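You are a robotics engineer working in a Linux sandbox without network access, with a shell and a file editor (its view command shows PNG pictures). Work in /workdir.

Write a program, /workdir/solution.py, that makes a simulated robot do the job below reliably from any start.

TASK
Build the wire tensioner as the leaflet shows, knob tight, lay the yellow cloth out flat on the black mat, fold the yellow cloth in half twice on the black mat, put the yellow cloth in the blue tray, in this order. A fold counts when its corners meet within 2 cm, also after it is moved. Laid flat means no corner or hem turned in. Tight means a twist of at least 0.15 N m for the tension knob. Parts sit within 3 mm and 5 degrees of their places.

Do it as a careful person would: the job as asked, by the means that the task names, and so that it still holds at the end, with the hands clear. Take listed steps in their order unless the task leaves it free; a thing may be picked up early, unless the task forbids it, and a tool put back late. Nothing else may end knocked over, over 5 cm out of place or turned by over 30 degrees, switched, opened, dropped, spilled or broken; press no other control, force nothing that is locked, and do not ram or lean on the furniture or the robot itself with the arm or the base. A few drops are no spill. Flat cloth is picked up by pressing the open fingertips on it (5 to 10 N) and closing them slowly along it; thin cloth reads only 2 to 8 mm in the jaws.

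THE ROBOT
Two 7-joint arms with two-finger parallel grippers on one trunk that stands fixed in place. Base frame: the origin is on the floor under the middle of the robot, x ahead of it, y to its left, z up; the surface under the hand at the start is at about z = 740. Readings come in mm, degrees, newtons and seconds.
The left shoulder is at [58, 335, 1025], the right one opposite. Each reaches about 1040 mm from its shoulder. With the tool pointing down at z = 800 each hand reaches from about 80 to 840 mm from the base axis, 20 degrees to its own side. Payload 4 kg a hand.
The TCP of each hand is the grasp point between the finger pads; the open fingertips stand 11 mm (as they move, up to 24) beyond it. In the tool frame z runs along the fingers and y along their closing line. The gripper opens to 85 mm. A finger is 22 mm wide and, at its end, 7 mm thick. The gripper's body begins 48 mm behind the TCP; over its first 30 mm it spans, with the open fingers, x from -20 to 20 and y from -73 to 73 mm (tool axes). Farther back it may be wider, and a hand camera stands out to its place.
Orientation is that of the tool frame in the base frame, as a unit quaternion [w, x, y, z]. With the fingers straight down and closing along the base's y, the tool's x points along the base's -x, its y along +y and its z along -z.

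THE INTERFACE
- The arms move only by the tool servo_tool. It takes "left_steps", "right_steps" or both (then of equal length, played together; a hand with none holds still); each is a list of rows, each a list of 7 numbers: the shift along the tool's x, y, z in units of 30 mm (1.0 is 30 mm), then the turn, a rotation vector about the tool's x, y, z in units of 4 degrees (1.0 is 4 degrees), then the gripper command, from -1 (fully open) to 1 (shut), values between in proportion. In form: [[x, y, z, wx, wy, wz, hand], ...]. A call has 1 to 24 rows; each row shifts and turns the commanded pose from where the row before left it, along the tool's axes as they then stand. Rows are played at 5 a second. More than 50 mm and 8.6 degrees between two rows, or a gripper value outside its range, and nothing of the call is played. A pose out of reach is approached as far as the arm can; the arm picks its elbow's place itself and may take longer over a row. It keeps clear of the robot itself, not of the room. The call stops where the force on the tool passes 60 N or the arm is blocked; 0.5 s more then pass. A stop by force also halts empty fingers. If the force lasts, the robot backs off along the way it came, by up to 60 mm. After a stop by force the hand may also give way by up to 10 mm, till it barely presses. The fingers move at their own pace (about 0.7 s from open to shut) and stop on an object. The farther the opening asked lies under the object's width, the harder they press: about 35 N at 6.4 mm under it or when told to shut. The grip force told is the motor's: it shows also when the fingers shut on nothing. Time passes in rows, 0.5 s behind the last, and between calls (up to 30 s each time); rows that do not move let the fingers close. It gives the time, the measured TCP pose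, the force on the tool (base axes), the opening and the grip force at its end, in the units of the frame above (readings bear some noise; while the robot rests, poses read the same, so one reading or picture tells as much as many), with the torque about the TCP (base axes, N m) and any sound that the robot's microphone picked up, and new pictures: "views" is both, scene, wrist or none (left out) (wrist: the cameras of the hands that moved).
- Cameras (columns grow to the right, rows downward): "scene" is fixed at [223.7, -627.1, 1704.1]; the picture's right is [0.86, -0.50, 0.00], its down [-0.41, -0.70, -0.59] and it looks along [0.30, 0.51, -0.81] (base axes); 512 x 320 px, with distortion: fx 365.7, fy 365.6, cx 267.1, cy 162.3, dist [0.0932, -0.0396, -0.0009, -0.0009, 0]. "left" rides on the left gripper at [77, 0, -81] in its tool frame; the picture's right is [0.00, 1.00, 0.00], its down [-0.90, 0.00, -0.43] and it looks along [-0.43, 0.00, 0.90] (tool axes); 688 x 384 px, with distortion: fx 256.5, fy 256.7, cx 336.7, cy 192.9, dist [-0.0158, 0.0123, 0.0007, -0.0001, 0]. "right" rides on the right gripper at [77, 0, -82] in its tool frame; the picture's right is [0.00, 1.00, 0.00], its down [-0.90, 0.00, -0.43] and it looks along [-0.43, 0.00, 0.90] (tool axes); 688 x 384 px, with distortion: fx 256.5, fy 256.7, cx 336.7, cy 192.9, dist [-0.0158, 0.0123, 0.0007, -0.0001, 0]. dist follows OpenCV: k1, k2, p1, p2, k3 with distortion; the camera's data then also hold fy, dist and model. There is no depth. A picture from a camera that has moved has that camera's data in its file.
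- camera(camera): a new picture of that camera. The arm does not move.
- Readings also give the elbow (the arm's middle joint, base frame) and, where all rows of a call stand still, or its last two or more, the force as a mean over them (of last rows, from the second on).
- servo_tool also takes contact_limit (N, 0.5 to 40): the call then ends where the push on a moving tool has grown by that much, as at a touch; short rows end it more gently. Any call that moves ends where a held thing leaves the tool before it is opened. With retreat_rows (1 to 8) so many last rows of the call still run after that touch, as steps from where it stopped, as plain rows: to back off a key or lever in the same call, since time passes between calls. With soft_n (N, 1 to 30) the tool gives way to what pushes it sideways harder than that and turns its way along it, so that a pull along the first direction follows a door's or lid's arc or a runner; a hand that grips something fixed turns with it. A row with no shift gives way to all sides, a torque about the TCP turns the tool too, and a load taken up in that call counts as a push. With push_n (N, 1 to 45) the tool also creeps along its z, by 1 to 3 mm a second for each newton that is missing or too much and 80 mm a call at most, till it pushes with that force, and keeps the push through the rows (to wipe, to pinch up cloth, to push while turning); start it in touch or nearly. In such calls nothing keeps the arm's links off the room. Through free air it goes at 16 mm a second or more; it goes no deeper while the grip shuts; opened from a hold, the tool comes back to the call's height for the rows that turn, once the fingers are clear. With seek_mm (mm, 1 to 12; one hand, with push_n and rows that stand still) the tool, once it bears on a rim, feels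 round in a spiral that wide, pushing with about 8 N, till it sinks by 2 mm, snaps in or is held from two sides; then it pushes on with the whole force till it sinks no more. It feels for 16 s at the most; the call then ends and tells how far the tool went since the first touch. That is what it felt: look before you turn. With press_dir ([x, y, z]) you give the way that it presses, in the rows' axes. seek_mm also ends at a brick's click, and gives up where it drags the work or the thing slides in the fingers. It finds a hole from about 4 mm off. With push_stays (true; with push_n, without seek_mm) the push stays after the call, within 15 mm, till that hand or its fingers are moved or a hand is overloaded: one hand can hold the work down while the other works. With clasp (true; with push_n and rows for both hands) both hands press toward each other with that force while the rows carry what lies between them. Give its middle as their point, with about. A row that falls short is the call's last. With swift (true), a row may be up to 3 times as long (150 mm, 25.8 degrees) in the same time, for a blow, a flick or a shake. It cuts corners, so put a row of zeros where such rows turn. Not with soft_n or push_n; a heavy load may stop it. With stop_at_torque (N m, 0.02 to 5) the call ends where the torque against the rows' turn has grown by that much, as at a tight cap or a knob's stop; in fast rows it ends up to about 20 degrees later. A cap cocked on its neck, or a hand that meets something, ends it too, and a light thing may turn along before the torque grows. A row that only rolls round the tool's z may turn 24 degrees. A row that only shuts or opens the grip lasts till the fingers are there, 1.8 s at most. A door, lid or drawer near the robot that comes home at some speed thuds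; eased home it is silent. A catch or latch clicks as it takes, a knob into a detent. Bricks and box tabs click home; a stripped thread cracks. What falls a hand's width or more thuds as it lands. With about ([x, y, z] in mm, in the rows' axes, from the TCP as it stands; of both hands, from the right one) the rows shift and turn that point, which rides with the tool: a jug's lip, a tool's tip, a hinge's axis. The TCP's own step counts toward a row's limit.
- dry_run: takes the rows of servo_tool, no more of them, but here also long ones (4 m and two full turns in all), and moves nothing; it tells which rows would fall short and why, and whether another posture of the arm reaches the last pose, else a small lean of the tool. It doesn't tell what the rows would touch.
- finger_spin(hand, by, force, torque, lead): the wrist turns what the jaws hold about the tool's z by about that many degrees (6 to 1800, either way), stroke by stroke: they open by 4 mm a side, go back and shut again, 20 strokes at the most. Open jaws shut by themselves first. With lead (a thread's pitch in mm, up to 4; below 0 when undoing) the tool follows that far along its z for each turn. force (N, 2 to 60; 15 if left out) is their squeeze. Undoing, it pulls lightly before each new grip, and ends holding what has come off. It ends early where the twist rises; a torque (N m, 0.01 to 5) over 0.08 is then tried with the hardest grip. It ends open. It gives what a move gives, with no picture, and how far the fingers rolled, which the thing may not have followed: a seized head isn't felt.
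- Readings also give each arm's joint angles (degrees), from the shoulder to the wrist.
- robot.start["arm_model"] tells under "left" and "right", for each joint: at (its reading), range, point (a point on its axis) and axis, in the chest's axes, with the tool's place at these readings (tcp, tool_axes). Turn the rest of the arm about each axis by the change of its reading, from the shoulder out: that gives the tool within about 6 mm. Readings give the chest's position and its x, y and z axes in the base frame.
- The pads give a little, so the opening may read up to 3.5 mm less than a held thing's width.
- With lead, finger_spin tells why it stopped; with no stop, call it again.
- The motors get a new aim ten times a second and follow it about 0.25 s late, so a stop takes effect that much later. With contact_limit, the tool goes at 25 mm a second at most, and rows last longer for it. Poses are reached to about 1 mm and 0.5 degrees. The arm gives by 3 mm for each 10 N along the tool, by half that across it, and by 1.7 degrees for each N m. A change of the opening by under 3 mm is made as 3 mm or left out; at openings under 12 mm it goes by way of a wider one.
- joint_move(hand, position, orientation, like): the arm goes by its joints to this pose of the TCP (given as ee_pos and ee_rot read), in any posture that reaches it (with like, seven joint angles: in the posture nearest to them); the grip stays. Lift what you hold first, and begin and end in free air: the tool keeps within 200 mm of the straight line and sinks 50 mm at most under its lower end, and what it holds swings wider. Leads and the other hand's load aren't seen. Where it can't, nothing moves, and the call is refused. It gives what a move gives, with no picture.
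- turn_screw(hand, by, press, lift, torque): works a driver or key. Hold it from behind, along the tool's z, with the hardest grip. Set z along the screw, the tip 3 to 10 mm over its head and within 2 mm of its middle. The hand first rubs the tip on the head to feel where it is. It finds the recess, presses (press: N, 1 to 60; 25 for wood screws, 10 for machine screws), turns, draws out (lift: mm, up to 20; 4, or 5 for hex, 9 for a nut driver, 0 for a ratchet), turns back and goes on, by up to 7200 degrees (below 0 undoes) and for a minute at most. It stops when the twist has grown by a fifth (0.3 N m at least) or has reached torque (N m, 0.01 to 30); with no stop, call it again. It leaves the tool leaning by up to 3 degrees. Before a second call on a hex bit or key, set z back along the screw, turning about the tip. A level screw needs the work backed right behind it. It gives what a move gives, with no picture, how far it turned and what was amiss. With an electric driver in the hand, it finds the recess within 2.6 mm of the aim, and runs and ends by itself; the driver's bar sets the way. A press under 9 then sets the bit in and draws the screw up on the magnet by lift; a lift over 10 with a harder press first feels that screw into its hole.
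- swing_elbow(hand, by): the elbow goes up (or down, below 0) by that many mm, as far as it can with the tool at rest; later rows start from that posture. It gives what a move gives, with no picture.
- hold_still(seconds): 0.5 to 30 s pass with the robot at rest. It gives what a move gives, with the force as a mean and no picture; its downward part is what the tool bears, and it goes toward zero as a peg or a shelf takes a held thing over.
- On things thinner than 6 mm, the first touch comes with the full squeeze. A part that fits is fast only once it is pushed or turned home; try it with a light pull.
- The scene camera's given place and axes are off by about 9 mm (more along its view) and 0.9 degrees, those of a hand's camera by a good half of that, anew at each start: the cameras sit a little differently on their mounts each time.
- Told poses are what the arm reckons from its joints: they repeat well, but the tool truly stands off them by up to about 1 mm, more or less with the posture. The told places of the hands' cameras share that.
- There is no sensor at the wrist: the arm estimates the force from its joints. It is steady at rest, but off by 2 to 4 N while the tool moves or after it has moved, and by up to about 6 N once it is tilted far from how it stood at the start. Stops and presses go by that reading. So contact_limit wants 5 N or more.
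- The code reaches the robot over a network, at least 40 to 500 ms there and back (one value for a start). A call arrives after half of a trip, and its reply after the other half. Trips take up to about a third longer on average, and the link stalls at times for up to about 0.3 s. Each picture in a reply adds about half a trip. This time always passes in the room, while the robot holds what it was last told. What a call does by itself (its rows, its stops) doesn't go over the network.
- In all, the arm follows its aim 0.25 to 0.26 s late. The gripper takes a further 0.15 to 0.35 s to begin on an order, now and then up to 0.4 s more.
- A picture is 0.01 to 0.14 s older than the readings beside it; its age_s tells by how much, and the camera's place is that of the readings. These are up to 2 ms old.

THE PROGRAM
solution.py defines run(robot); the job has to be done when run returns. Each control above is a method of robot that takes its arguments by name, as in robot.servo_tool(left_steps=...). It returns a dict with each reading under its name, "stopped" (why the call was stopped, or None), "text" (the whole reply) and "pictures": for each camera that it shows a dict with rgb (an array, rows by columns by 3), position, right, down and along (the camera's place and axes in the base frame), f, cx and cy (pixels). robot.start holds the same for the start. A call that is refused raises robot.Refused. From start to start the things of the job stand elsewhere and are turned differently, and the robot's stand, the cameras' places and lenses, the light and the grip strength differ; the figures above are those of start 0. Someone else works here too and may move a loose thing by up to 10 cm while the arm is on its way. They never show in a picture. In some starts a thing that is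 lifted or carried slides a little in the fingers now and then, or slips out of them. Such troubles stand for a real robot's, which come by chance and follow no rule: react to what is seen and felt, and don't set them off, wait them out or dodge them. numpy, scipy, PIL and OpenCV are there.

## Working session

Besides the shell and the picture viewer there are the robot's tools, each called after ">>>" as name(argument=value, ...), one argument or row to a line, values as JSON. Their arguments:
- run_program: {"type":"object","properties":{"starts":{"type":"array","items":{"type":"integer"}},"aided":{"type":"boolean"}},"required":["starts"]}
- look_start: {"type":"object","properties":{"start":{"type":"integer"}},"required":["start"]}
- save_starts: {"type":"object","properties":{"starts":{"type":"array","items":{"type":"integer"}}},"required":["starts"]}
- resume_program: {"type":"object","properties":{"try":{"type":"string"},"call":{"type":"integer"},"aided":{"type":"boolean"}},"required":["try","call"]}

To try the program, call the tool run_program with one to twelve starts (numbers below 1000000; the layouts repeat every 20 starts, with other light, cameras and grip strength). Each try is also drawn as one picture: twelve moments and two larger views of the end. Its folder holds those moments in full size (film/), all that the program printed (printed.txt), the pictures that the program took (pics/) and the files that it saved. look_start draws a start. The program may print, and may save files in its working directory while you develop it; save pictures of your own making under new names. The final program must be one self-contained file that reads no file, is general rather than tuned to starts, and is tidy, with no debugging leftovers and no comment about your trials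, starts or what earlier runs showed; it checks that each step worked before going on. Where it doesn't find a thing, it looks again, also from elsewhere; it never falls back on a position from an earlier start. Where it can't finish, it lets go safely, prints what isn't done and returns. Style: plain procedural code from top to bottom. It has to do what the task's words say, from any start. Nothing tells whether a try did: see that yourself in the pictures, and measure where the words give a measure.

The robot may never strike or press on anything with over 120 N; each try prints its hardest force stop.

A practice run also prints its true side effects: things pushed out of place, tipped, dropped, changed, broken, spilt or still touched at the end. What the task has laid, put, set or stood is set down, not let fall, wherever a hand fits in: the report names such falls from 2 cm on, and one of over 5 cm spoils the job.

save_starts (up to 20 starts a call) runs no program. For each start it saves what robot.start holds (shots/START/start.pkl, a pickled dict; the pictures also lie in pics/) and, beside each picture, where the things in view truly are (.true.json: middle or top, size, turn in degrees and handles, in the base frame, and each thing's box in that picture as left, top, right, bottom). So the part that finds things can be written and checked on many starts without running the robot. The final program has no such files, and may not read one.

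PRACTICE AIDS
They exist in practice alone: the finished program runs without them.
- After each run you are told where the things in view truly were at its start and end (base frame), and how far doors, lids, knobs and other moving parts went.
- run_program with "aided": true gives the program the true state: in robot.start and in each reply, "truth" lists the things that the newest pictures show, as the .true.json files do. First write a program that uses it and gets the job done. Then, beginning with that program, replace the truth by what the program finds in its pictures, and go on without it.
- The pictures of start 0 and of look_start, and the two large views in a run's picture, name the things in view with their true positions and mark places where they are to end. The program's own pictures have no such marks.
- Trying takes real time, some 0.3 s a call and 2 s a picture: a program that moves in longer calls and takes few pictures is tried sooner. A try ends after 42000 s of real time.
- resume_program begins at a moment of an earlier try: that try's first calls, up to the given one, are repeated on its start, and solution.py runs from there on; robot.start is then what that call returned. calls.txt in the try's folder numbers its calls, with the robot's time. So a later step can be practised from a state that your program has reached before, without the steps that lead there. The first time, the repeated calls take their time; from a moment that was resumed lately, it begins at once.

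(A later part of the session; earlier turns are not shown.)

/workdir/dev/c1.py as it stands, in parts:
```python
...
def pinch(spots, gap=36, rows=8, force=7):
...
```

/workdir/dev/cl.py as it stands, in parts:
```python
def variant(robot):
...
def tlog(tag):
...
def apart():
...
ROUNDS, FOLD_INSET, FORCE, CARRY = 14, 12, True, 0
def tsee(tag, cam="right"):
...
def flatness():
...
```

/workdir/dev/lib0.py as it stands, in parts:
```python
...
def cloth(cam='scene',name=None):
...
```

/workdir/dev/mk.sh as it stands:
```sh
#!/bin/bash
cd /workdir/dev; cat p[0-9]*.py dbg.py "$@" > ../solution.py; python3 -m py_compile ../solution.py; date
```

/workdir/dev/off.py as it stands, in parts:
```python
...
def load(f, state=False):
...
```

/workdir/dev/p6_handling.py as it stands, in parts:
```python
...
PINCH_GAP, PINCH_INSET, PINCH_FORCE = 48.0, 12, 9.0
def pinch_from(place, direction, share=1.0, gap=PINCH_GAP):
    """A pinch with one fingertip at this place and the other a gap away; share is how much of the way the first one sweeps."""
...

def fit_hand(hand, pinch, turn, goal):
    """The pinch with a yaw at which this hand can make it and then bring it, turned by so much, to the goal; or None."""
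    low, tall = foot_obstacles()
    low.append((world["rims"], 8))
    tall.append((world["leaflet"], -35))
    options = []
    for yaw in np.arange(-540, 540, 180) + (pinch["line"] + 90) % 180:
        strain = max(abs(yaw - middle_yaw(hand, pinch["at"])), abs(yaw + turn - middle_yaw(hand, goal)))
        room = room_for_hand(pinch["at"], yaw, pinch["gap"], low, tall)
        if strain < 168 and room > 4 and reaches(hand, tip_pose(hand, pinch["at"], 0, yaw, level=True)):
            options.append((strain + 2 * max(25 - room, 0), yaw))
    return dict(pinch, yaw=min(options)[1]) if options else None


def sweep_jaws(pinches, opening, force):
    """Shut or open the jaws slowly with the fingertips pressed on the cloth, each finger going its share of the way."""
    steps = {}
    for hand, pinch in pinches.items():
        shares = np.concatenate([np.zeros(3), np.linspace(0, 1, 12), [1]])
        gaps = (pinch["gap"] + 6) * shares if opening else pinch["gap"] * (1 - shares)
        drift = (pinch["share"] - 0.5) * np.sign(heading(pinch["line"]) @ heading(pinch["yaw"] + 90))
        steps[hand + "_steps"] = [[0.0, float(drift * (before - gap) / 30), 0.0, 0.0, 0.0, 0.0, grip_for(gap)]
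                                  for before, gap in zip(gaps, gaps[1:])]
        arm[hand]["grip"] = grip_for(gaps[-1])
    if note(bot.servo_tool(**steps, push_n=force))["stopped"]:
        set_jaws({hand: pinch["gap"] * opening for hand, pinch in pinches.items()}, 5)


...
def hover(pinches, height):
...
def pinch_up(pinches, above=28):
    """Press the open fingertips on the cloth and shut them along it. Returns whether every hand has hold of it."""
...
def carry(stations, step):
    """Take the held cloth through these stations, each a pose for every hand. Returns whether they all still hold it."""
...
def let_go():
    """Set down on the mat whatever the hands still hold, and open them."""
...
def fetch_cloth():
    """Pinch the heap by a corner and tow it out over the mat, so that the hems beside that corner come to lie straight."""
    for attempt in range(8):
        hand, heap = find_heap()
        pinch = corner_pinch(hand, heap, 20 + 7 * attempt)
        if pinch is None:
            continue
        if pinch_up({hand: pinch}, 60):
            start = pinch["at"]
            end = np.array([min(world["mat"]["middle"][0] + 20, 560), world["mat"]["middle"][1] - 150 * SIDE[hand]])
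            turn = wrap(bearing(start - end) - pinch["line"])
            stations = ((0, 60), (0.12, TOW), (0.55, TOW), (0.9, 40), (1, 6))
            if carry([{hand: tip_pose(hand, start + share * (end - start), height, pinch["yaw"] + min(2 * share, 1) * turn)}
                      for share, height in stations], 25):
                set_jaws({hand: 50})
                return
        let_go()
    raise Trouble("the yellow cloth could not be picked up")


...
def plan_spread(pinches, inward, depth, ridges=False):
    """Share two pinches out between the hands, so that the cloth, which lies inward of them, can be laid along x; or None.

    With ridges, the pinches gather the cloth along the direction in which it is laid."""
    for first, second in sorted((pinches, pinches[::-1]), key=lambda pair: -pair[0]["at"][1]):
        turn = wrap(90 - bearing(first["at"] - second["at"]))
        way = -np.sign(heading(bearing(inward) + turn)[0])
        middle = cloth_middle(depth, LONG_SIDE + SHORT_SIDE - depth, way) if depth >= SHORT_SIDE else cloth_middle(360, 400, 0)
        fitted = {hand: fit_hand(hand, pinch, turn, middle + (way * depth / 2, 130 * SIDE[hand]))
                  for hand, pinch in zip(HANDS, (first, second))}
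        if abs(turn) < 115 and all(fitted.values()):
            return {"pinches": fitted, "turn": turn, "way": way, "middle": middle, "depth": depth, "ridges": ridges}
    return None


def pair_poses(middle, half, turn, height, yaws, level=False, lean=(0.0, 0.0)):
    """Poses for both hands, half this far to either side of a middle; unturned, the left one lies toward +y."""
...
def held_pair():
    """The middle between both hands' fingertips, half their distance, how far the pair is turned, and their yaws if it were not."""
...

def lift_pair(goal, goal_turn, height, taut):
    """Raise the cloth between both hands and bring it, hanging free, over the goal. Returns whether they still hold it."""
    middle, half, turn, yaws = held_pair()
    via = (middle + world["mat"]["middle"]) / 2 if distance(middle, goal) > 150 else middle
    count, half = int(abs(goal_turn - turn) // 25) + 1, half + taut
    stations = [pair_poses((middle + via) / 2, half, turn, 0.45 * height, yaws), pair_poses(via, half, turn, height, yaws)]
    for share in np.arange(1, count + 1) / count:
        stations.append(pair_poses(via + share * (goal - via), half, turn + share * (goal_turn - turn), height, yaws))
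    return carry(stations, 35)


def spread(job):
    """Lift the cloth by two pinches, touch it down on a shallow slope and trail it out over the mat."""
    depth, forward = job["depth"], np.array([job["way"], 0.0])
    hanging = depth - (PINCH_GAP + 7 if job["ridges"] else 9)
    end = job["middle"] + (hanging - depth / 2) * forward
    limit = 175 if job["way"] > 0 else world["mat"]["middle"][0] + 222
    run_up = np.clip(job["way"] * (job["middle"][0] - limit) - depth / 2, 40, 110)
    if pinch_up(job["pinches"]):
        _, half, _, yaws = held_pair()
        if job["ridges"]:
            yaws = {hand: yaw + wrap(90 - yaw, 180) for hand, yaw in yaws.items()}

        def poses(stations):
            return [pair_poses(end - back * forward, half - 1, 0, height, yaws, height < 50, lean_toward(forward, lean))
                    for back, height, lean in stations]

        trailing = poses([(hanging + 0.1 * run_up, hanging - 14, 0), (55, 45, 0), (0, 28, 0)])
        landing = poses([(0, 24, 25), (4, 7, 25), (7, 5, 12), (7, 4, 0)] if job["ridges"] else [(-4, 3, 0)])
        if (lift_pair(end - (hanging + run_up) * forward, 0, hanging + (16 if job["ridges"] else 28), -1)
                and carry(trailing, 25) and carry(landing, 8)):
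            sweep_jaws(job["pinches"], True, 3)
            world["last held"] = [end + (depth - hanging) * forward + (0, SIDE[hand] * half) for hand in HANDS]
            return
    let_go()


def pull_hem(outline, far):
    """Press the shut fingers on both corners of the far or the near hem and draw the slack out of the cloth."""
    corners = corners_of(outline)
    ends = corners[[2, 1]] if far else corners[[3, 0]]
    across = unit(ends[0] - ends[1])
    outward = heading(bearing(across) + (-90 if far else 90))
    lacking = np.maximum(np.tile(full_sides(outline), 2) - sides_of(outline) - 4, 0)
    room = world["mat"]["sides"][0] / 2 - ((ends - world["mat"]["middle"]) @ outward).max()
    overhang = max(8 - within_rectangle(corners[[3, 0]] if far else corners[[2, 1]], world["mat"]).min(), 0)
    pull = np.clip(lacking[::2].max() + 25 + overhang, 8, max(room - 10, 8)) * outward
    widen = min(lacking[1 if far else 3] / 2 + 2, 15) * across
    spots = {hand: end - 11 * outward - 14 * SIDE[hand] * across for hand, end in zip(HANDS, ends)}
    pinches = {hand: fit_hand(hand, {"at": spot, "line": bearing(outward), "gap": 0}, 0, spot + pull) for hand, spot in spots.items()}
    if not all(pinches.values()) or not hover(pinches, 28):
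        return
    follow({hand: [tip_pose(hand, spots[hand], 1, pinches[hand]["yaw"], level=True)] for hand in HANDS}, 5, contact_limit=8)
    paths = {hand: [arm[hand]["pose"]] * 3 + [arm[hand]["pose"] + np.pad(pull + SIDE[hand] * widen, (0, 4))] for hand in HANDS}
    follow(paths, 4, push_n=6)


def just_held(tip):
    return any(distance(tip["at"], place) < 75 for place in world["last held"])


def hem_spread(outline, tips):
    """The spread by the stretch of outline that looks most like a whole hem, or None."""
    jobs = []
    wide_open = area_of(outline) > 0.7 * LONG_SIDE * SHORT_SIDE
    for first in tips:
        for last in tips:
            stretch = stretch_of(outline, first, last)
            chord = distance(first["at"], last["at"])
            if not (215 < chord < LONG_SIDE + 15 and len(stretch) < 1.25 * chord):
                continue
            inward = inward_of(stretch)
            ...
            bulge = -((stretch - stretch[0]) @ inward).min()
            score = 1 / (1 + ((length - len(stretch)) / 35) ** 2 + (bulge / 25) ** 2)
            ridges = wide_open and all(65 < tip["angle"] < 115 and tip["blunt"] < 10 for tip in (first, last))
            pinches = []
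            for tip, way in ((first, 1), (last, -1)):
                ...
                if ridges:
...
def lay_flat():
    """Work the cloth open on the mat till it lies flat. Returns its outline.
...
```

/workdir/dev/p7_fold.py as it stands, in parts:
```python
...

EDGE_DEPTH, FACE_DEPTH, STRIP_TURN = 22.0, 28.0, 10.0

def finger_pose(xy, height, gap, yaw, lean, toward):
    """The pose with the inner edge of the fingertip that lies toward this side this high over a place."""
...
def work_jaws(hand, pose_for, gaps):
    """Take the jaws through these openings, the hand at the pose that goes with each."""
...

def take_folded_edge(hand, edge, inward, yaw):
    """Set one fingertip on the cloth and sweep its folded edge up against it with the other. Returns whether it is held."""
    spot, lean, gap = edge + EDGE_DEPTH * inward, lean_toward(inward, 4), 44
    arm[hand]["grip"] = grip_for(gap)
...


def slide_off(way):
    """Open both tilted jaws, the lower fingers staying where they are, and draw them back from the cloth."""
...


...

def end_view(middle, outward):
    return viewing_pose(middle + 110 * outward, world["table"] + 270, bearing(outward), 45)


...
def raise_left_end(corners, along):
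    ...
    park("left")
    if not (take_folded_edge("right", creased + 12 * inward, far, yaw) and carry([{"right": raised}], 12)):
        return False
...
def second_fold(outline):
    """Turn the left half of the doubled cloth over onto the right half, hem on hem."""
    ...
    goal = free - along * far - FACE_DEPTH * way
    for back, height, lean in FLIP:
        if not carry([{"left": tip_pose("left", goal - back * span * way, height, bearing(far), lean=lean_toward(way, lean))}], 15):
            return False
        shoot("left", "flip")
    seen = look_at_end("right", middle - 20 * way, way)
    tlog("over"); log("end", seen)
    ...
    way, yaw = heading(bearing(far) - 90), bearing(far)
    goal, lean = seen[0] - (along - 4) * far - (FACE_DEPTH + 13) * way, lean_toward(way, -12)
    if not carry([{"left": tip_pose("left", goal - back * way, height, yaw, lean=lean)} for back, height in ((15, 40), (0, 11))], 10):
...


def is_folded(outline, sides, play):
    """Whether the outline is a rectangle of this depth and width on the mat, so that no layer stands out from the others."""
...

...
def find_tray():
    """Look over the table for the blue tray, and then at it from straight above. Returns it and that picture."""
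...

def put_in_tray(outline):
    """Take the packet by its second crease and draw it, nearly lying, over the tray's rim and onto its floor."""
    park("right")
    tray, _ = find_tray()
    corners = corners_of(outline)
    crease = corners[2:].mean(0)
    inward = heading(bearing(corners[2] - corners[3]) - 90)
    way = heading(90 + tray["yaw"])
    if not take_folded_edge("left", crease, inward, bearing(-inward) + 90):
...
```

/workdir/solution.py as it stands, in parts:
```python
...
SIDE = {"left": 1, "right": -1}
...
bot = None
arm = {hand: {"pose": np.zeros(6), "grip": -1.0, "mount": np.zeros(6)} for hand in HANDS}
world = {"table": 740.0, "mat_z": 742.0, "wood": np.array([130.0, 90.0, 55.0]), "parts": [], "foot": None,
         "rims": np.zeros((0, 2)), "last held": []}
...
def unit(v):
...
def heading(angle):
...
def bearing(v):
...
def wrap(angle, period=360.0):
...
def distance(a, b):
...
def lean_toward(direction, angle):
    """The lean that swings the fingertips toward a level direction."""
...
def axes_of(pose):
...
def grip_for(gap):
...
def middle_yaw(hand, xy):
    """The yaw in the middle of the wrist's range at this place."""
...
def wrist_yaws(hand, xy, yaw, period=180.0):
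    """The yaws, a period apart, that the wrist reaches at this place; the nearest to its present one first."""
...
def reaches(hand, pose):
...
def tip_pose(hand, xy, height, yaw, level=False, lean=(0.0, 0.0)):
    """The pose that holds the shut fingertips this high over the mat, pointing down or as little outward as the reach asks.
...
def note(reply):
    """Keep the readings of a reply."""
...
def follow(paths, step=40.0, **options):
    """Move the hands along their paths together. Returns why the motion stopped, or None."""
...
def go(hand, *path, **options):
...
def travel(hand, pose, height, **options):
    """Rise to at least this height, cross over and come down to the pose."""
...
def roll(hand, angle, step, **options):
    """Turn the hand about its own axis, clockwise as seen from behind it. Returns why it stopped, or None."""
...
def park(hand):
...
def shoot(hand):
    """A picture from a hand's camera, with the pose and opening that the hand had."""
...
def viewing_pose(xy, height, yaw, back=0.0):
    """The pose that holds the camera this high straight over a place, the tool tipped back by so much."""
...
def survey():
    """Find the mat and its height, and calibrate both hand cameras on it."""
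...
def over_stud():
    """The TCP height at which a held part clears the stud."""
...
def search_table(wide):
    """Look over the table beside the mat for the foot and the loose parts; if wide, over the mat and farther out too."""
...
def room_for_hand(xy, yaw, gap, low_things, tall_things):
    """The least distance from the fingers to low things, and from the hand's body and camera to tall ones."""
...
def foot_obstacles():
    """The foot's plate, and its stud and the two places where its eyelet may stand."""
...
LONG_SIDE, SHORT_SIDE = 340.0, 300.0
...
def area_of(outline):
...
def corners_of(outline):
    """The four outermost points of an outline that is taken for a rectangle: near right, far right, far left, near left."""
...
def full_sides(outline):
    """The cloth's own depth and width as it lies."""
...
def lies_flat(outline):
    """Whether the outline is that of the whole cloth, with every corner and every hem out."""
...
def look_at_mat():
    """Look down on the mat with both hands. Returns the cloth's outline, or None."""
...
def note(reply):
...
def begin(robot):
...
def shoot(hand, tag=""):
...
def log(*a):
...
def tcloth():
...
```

View /workdir/tmp/m.png

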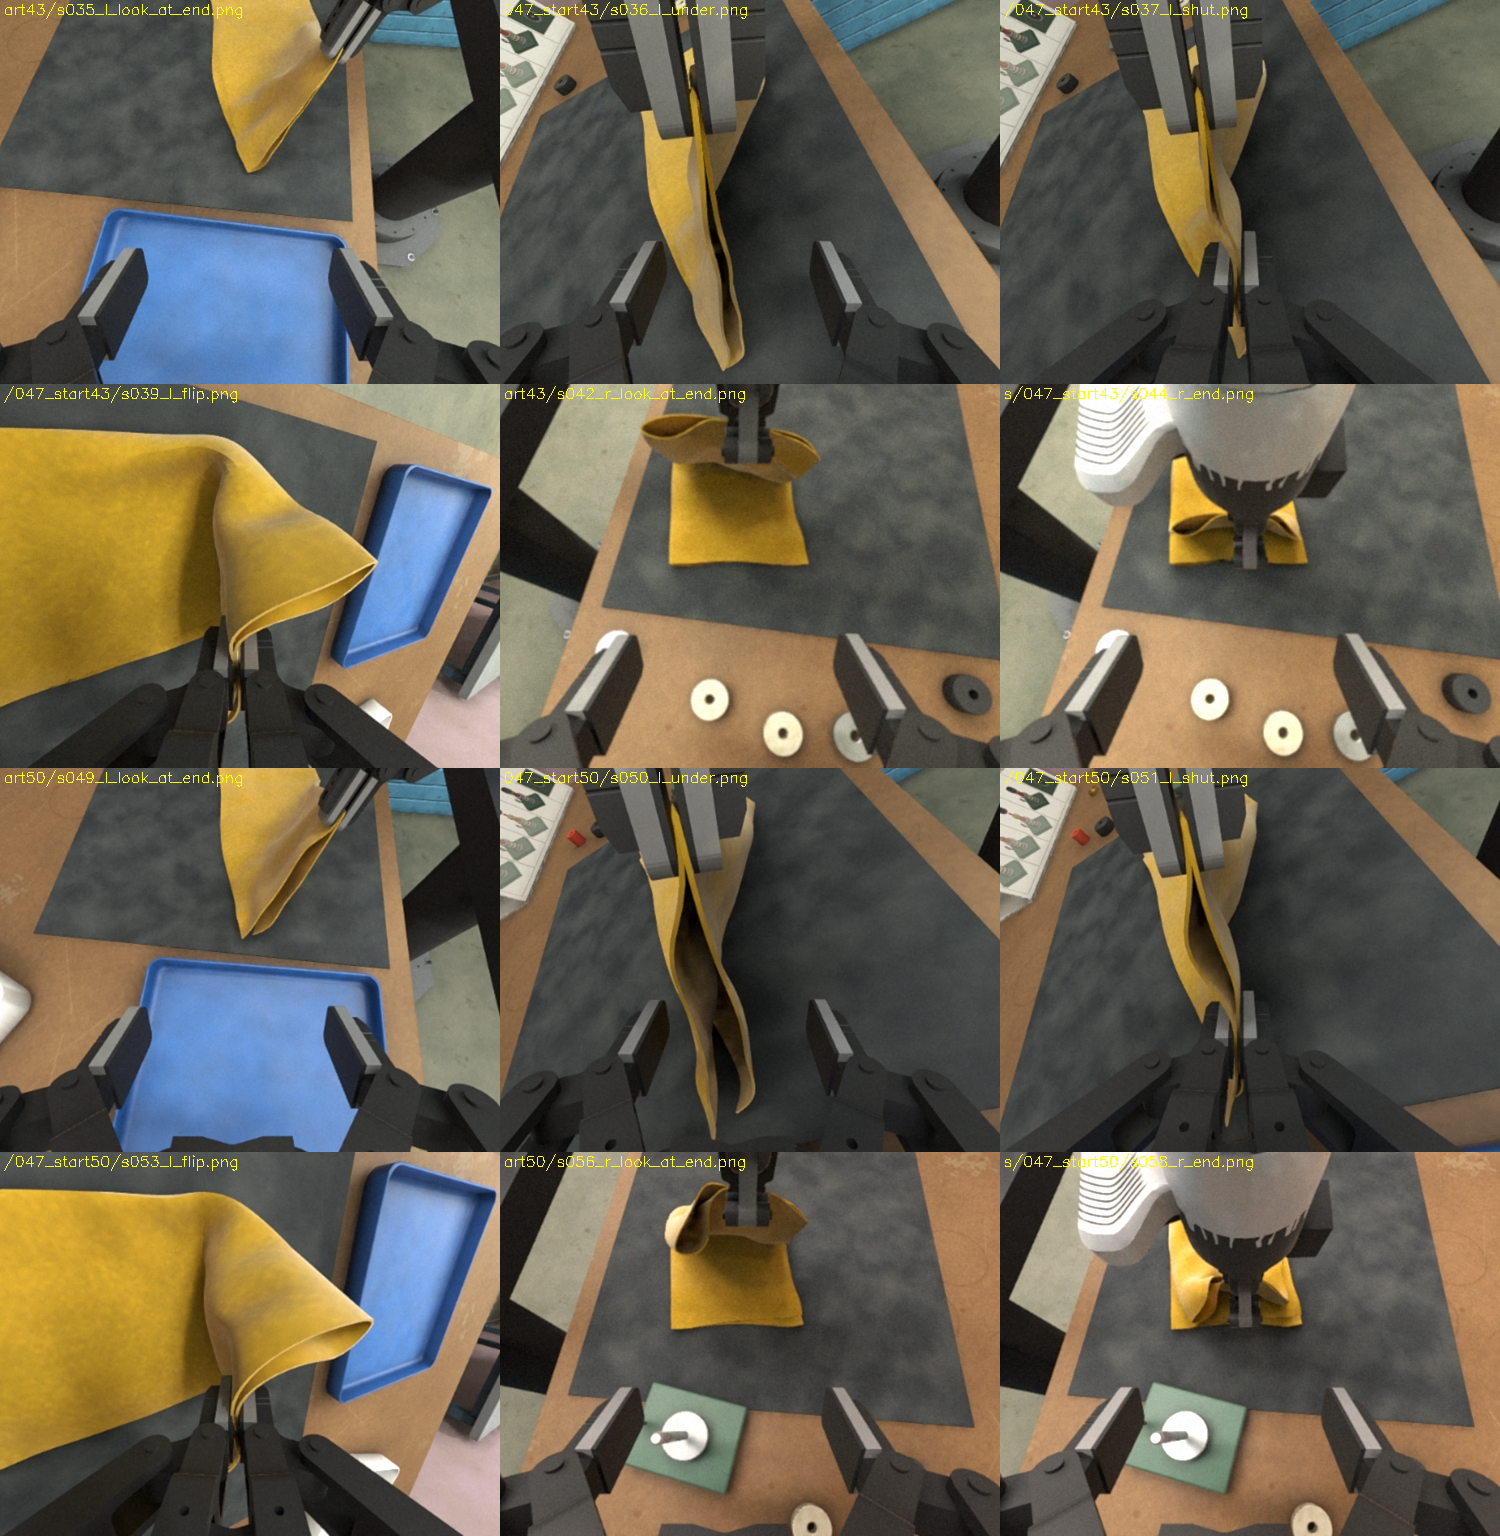

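```bash
cd /workdir/dev && cat > ed.py <<'E'
def sub(f,a,b):
    s=open(f).read(); assert s.count(a)==1,(f,a,s.count(a)); open(f,'w').write(s.replace(a,b))
def between(f,a,b,new):
    s=open(f).read(); i=s.index(a); j=s.index(b,i) if b else len(s); open(f,'w').write(s[:i]+new+s[j:])
E
python3 - <<'E'
from ed import *
f='p6_handling.py'
between(f,'def fit_hand(','def sweep_jaws(','''def room_at(xy, yaw, gap):
    """The least distance from a hand that works on the mat here to the things that stand round it."""
    low, tall = foot_obstacles()
    return room_for_hand(xy, yaw, gap, low + [(world["rims"], 8)], tall + [(world["leaflet"], -35)])


def fit_hand(hand, pinch, turn, goal):
    """The pinch with a yaw at which this hand can make it and then bring it, turned by so much, to the goal; or None."""
    options = []
    for yaw in np.arange(-540, 540, 180) + (pinch["line"] + 90) % 180:
        strain = max(abs(yaw - middle_yaw(hand, pinch["at"])), abs(yaw + turn - middle_yaw(hand, goal)))
        room = room_at(pinch["at"], yaw, pinch["gap"])
        if strain < 163 and room > 4 and reaches(hand, tip_pose(hand, pinch["at"], 0, yaw, level=True)):
            room = min(room, *(room_at(goal + (x, 0), yaw + turn, pinch["gap"]) for x in (-40, 0, 40)))
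            options.append((strain + 4 * max(25 - room, 0), yaw))
    return dict(pinch, yaw=min(options)[1]) if options else None


''')
sub(f,'(0.12, TOW), (0.55, TOW)','(0.12, 130), (0.55, 130)')
sub(f,'middle + (way * depth / 2, 130 * SIDE[hand]))','middle + (way * (depth / 2 - 30), 150 * SIDE[hand]))')
between(f,'def lift_pair(','def pull_hem(','''def lift_pair(goal, goal_turn, height, taut):
    """Raise the cloth between both hands and bring it, hanging free, over the goal. Returns whether they still hold it.

    If it slips from one hand before it has left the mat, the other lays it back."""
    middle, half, turn, yaws = held_pair()
    via = (middle + world["mat"]["middle"]) / 2 if distance(middle, goal) > 150 else middle
    count, lying = int(abs(goal_turn - turn) // 25) + 1, pair_poses(middle, half, turn, 6, yaws)
    half += taut
    stations = [pair_poses((middle + via) / 2, half, turn, 0.45 * height, yaws), pair_poses(via, half, turn, height, yaws)]
    for share in np.arange(1, count + 1) / count:
        stations.append(pair_poses(via + share * (goal - via), half, turn + share * (goal_turn - turn), height, yaws))
    if carry(stations, 35):
        return True
    if arm["left"]["pose"][2] < world["mat_z"] + 0.85 * height:
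        follow({hand: [lying[hand]] for hand in HANDS}, 25)
    return False


def draw_taut(height, longest):
    """Draw the hands apart, at most this far, till the cloth pulls. Returns half the distance at which it is just taut."""
    middle, half, turn, yaws = held_pair()
    if 2 * half < longest:
        follow({hand: [pose] for hand, pose in pair_poses(middle, longest / 2, turn, height, yaws).items()}, 4, contact_limit=5)
    log("taut", round(half), round(held_pair()[1]), round(longest / 2), [(arm[h]["force"][1], arm[h]["gap"]) for h in HANDS])
    return max(held_pair()[1] - 8, half)


def spread(job):
    """Lift the cloth by two pinches, touch it down on a shallow slope and trail it out over the mat.

    Returns whether it was held by the ends of a diagonal."""
    pinches, depth, ridges, forward = job["pinches"], job["depth"], job["ridges"], np.array([job["way"], 0.0])
    limit = 175 if job["way"] > 0 else world["mat"]["middle"][0] + 222
    start = job["middle"] - min(job["way"] * (job["middle"][0] - limit), depth / 2 + 110) * forward
    hanging = depth - PINCH_GAP - 7 if ridges else min(depth + 31, LONG_SIDE - 9)
    taut = np.clip((LONG_SIDE + SHORT_SIDE - depth - 14 - distance(*(pinch["at"] for pinch in pinches.values()))) / 2, 0, 20)
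    if not (pinch_up(pinches) and lift_pair(start, 0, hanging + 16, taut if ridges else 0)):
        let_go()
        return False
    _, half, _, yaws = held_pair()
    if ridges:
        yaws = {hand: yaw + wrap(90 - yaw, 180) for hand, yaw in yaws.items()}
    else:
        beyond = sum(PINCH_INSET + PINCH_GAP if pinch["share"] == 1 else 22 for pinch in pinches.values())
        half = draw_taut(hanging + 16, np.hypot(LONG_SIDE, SHORT_SIDE) - beyond - 30)
        depth = 240 if 2 * half + beyond > 385 else LONG_SIDE if 2 * half + beyond < 318 else SHORT_SIDE
        hanging = depth - 9
        log("span", round(2 * half + beyond), job["depth"], depth)
    end = job["middle"] + (hanging - depth / 2) * forward
    while half > 80 and min(room_at(end - back * forward + (0, SIDE[hand] * half), yaws[hand], PINCH_GAP)
                            for hand in HANDS for back in (0, 50)) < 6:
        half -= 10

    def poses(stations):
        return [pair_poses(end - back * forward, half, 0, height, yaws, height < 50, lean_toward(forward, lean))
                for back, height, lean in stations]

    run = distance(start, end)
    trailing = poses([(run, hanging + 16, 0), (0.9 * hanging + 0.1 * run, hanging - 14, 0), (55, 45, 0), (0, 28, 0)])
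    landing = poses([(0, 24, 25), (4, 7, 25), (7, 5, 12), (7, 4, 0)] if ridges else [(-4, 3, 0)])
    if not (carry(trailing, 25) and carry(landing, 8)):
        let_go()
        return False
    sweep_jaws(pinches, True, 3)
    world["last held"] = [end + (depth - hanging) * forward + (0, SIDE[hand] * half) for hand in HANDS]
    return depth < SHORT_SIDE


def press_and_draw(spots, shifts):
    """Press each hand's shut fingers on a spot of the cloth and draw it along the mat."""
    pinches = {hand: fit_hand(hand, {"at": spots[hand], "line": bearing(shifts[hand]), "gap": 0}, 0, spots[hand] + shifts[hand])
               for hand in HANDS}
    if all(pinches.values()) and hover(pinches, 28):
        follow({hand: [tip_pose(hand, spots[hand], 1, pinches[hand]["yaw"], level=True)] for hand in HANDS}, 5, contact_limit=8)
        paths = {hand: [arm[hand]["pose"]] * 3 + [arm[hand]["pose"] + np.pad(shifts[hand], (0, 4))] for hand in HANDS}
        follow(paths, 4, push_n=6)
    else: log("hover missed in draw", pinches)


''')
between(f,'    pinches = {hand: fit_hand(hand, {"at": spot, "line": bearing(outward)','def just_held(','''    press_and_draw(spots, {hand: pull + SIDE[hand] * widen for hand in HANDS})


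''')
sub(f,'if not (215 < chord < LONG_SIDE + 15 and len(stretch) < 1.25 * chord):','if not (170 < chord < LONG_SIDE + 15 and len(stretch) < min(1.6 * chord, LONG_SIDE + 40)):')
sub(f,'score = 1 / (1 + ((length - len(stretch)) / 35) ** 2 + (bulge / 25) ** 2)','score = 1 / (1 + ((length - len(stretch)) / 50) ** 2 + (bulge / 25) ** 2)')
sub(f,'ridges = wide_open and all(','ridges = wide_open and chord > length - 45 and all(')
sub(f,'''            spread(job)
            triangle, pulls = job is diagonal,''','''            triangle, pulls = spread(job),''')
f='p7_fold.py'
between(f,'def slide_off(','def end_view(','''def slide_off(hands, way):
    """Open the tilted jaws, the lower fingers staying where they are, and draw them back from the cloth."""
    steps = {}
    for hand in hands:
        upward = float(np.sign(axes_of(arm[hand]["pose"])[:2, 1] @ -way))
        rows = [(upward * 4, 0, 10), (upward * 4, 0, 18), (upward * 4, 0, 26)] + [(0, 0, 26)] * 2 + [(0, -8, 26)] * 8
        steps[hand + "_steps"] = [[0.0, y / 30, z / 30, 0.0, 0.0, 0.0, grip_for(gap)] for y, z, gap in rows]
        arm[hand]["grip"] = grip_for(26)
    note(bot.servo_tool(**steps))


def corners_to_fold(outline):
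    """The flat cloth's corners, named as they will lie once its long sides run from right to left."""
    return np.roll(corners_of(outline), int(full_sides(outline)[0] == LONG_SIDE), 0)


def shear_of(corners):
    """How far the far hem lies to the left of the near one."""
    return (corners[1:3].mean(0) - corners[[0, 3]].mean(0)) @ unit(corners[2:].sum(0) - corners[:2].sum(0))


def square_up(outline):
    """Stretch the flat cloth along a diagonal till it has the slight shear with which its layers will meet. Returns its outline."""
    spring = 4.0
    for _ in range(5):
        corners = corners_to_fold(outline)
        excess = shear_of(corners) - SHEAR
        log("shear", round(shear_of(corners), 1), round(spring, 1), round(tshear(), 1), *flatness())
        if abs(excess) < 2.5:
            break
        ends = sorted(corners[[3, 1]] if excess > 0 else corners[[2, 0]], key=lambda end: -end[1])
        outward = unit(ends[0] - ends[1])
        press_and_draw({hand: end - 20 * SIDE[hand] * outward for hand, end in zip(HANDS, ends)},
                       {hand: (0.375 * abs(excess) + spring) * SIDE[hand] * outward for hand in HANDS})
        outline = look_at_mat()
        tlog("VIEW")
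        if outline is None:
            break
        spring = np.clip(spring + 0.3 * np.sign(excess) * (shear_of(corners_to_fold(outline)) - SHEAR), 1, 14)
    return outline


def first_fold(outline):
    """Pinch up the middles of the short hems and trail the doubled cloth down, its crease toward the robot."""
    corners = corners_to_fold(outline)
    middles = {"left": corners[2:].mean(0), "right": corners[:2].mean(0)}
    across = unit(middles["left"] - middles["right"])
    along = heading(bearing(across) - 90)
    pinches = {hand: dict(pinch_from(middle - 10 * SIDE[hand] * across - PINCH_GAP / 2 * along, along, 0.5),
                          yaw=90 * SIDE[hand] + bearing(along)) for hand, middle in middles.items()}
    if not pinch_up(pinches):
        return False
    _, half, _, yaws = held_pair()
    way, hanging, (mat_x, mat_y) = heading(180 + STRIP_TURN), SHORT_SIDE / 2 - 17, world["mat"]["middle"]
    right_end = min(max(mat_y - 190, world["foot"]["middle"][1] + 90), mat_y + 185 - LONG_SIDE)
    end = np.array([max(440, mat_x - 140), right_end + LONG_SIDE / 2])
    stations = [pair_poses(end - back * way, half + 4, STRIP_TURN, height, yaws, height < 50, lean_toward(way, -tilt))
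                for back, height, tilt in ((hanging + 30, hanging - 12, 12), (65, 45, 25), (30, 16, 25), (0, 5, 25))]
    if not lift_pair(end - (hanging + 100) * way, STRIP_TURN, hanging + 18, 4):
        return False
    tsee("hang")
    if not carry(stations, 22):
        return False
    slide_off(HANDS, way)
    return True


''')
sub(f,'EDGE_DEPTH, FACE_DEPTH, STRIP_TURN = 22.0, 28.0, 10.0','FACE_DEPTH, STRIP_TURN, SHEAR = 28.0, 10.0, -5.0')
sub(f,'def take_folded_edge(hand, edge, inward, yaw):','def take_folded_edge(hand, edge, inward, depth, yaw):')
sub(f,'spot, lean, gap = edge + EDGE_DEPTH * inward, lean_toward(inward, 4), 44','spot, lean, gap = edge + depth * inward, lean_toward(inward, 4), depth + 22')
sub(f,'take_folded_edge("right", creased + 12 * inward, far, yaw)','take_folded_edge("right", creased + 12 * inward, far, 22, yaw)')
sub(f,'''    for back, height, lean in FLIP:
        if not carry([{"left": tip_pose("left", goal - back * span * way, height, bearing(far), lean=lean_toward(way, lean))}], 15):
            return False
        shoot("left", "flip")
''','''    if not carry([{"left": tip_pose("left", goal - back * span * way, height, bearing(far), lean=lean_toward(way, lean))}
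                  for back, height, lean in ((0.85, 60, 0), (0.68, 72, -30), (0.42, 98, -30), (0.24, 88, -15))], 15):
        return False
''')
between(f,'    goal, lean = seen[0] - (along - 4)','def is_folded(','''    goal, lean = seen[0] - (along - 8) * far - (FACE_DEPTH + 9) * way, lean_toward(way, LAND)
    if LAND < -20: park("right")
    if not carry([{"left": tip_pose("left", goal - back * way, height, yaw, lean=lean)} for back, height in ((15, 40), (0, 11 if LAND > -20 else 8))], 10):
        return False
    tsee("end", "left"); log("lean", arm["left"]["pose"])
    if LAND < -20:
        slide_off(["left"], way)
        return True
    work_jaws("left", lambda gap: finger_pose(goal, 15, gap, yaw, lean, -way), [10, 20, 30, 40, 40])
    go("left", *(finger_pose(goal + on * way, height, 40, yaw, lean, -way) for on, height in ((20, 27), (25, 70))), step=10)
    return True


def move_packet(outline, end, way, stations):
    """Let the packet hang from its second crease and trail it down, the left hand going through these stations.

    Each is a distance before the end, a height over the mat less or more than the hanging length, and a tilt."""
    corners = corners_of(outline)
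    crease, inward = corners[2:].mean(0), heading(bearing(corners[2] - corners[3]) - 90)
    yaw = bearing(-inward) + 90
    if not take_folded_edge("left", crease, inward, CREASE_DEPTH, yaw):
        return False
    log("crease gap", arm["left"]["gap"])
    poses = [tip_pose("left", crease + on * inward, height, yaw) for on, height in ((35, 50), (60, 110), (80, 160))]
    if not carry([{"left": pose} for pose in poses], 15):
        return False
    shoot("right", "hanging"); tlog("hung")
    poses = [tip_pose("left", end - back * way, height, bearing(way) + 90, lean=lean_toward(way, -tilt)) for back, height, tilt in stations]
    if not carry([{"left": pose} for pose in poses], 15):
        return False
    tsee("laid", "left")
    slide_off(["left"], way)
    return True


''')
between(f,'def put_in_tray(',None,'''def put_in_tray(outline):
    """Let the packet hang from its second crease and trail it over the tray's rim onto its floor."""
    park("right")
    tray, _ = find_tray()
    way = heading(90 + tray["yaw"])
    stations = ((250, 150, 0), (170, 138, 5), (120, 115, 15), (75, 80, 25), (35, 42, 25), (15, 18, 25), (0, 9, 25))
    return move_packet(outline, tray["middle"] + 62 * way, way, stations)
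''')
E
cat >> cl.py <<'E'
def tshear():
    c = tcloth()[0][:, :2]; q = c - c.mean(0); c = c[[int(np.argmax(q @ k)) for k in ((-1, -1), (1, -1), (1, 1), (-1, 1))]]
    return shear_of(np.roll(c, int(distance(c[0], c[1]) > distance(c[1], c[2])), 0))
def closeups(hand, corner, out, tag):
    arm[hand]["grip"] = -1.0
    for off, h, back, turn in ((10, 185, 25, 0), (95, 170, 50, 0)):
        yaw = wrist_yaws(hand, corner, out + turn, 360.0)
        if not yaw: log("no yaw"); continue
        travel(hand, viewing_pose(corner + off * heading(out + turn), world["table"] + h + 40, yaw[0], back), over_stud(), step=48, within=15); shoot(hand, tag)
E
cat > c22.py <<'E'
def rel():
    c = tcloth()[0]; order = np.argsort(c[:, 2]); return (c[order] - c[order[0]]).round().astype(int).tolist()
def stack(outline, tag):
    c = corners_of(outline); park("left"); closeups("right", c[1], bearing(c[1] - c[3]) - 25, tag)
def cloth_job():
    outline = lay_flat(); log("FLAT"); outline = square_up(outline); log("FLAT", lies_flat(outline))
    if not first_fold(outline): return log("FAIL fold1")
    outline = look_at_mat(); tlog("FOLD1"); ok = is_folded(outline, (150, 340), (9, 16)); log("CHECK1", ok)
    if area_of(outline) > 0.62 * 340 * 300: return
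    if not second_fold(outline): return log("FAIL fold2")
    outline = look_at_mat(); tlog("FOLD2"); ok = is_folded(outline, (150, 163), (14, 12)); log("CHECK2", ok, apart()["max"])
    stack(outline, "stack")
    c = corners_of(outline); mid = world["mat"]["middle"]; end = np.array([c[:, 0].mean(), mid[1] + 110])
    travel("right", viewing_pose(c[:2].mean(0) + (0, -90), world["table"] + 300, -90, 55), over_stud(), step=48, within=15)
    if not move_packet(outline, end, heading(90), ((250, 152, 0), (165, 122, 12), (65, 45, 25), (30, 18, 25), (0, 7, 25))): return log("FAIL relay")
    outline = look_at_mat(); tlog("RELAID"); ok = is_folded(outline, (150, 163), (14, 12)); log("CHECK3", ok, apart()["max"])
    stack(outline, "stack")
    if not put_in_tray(outline): return log("FAIL tray")
    find_tray(); tlog("TRAY"); log("END", apart()["max"])
def run(robot):
    global ROUNDS, FACE_DEPTH, LAND, CREASE_DEPTH
    v = variant(robot)
    ROUNDS, (FACE_DEPTH, LAND), CREASE_DEPTH = 12, ((28, -12), (19, -12), (22, -30))[v % 3], (22, 30)[v // 3 % 2]
    begin(robot); log("DONE variant", FACE_DEPTH, LAND, CREASE_DEPTH); survey(); search_table(False); park("right")
    try:
        fetch_cloth(); cloth_job()
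    except Trouble as e: log("TROUBLE", e)
    let_go(); park("left"); park("right")
E
./mk.sh cl.py c22.py; python3 -m pyflakes ../solution.py 2>/dev/null | head; python3 - <<'E'
import pickle
for i in range(20):
    s=pickle.load(open(f'/workdir/shots/{i}/start.pkl','rb')); v=int(abs(s["left_ee_pos"][0]*10+s["right_ee_pos"][1]*10)); print(i,v%3,v//3%2,end=' | ')
E
```

```text
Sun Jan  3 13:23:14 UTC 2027
0 1 1 | 1 1 1 | 2 1 1 | 3 0 1 | 4 1 1 | 5 0 1 | 6 0 0 | 7 1 0 | 8 1 1 | 9 1 0 | 10 2 1 | 11 0 1 | 12 0 0 | 13 2 1 | 14 2 0 | 15 1 0 | 16 1 0 | 17 1 0 | 18 2 1 | 19 1 1 | 
```

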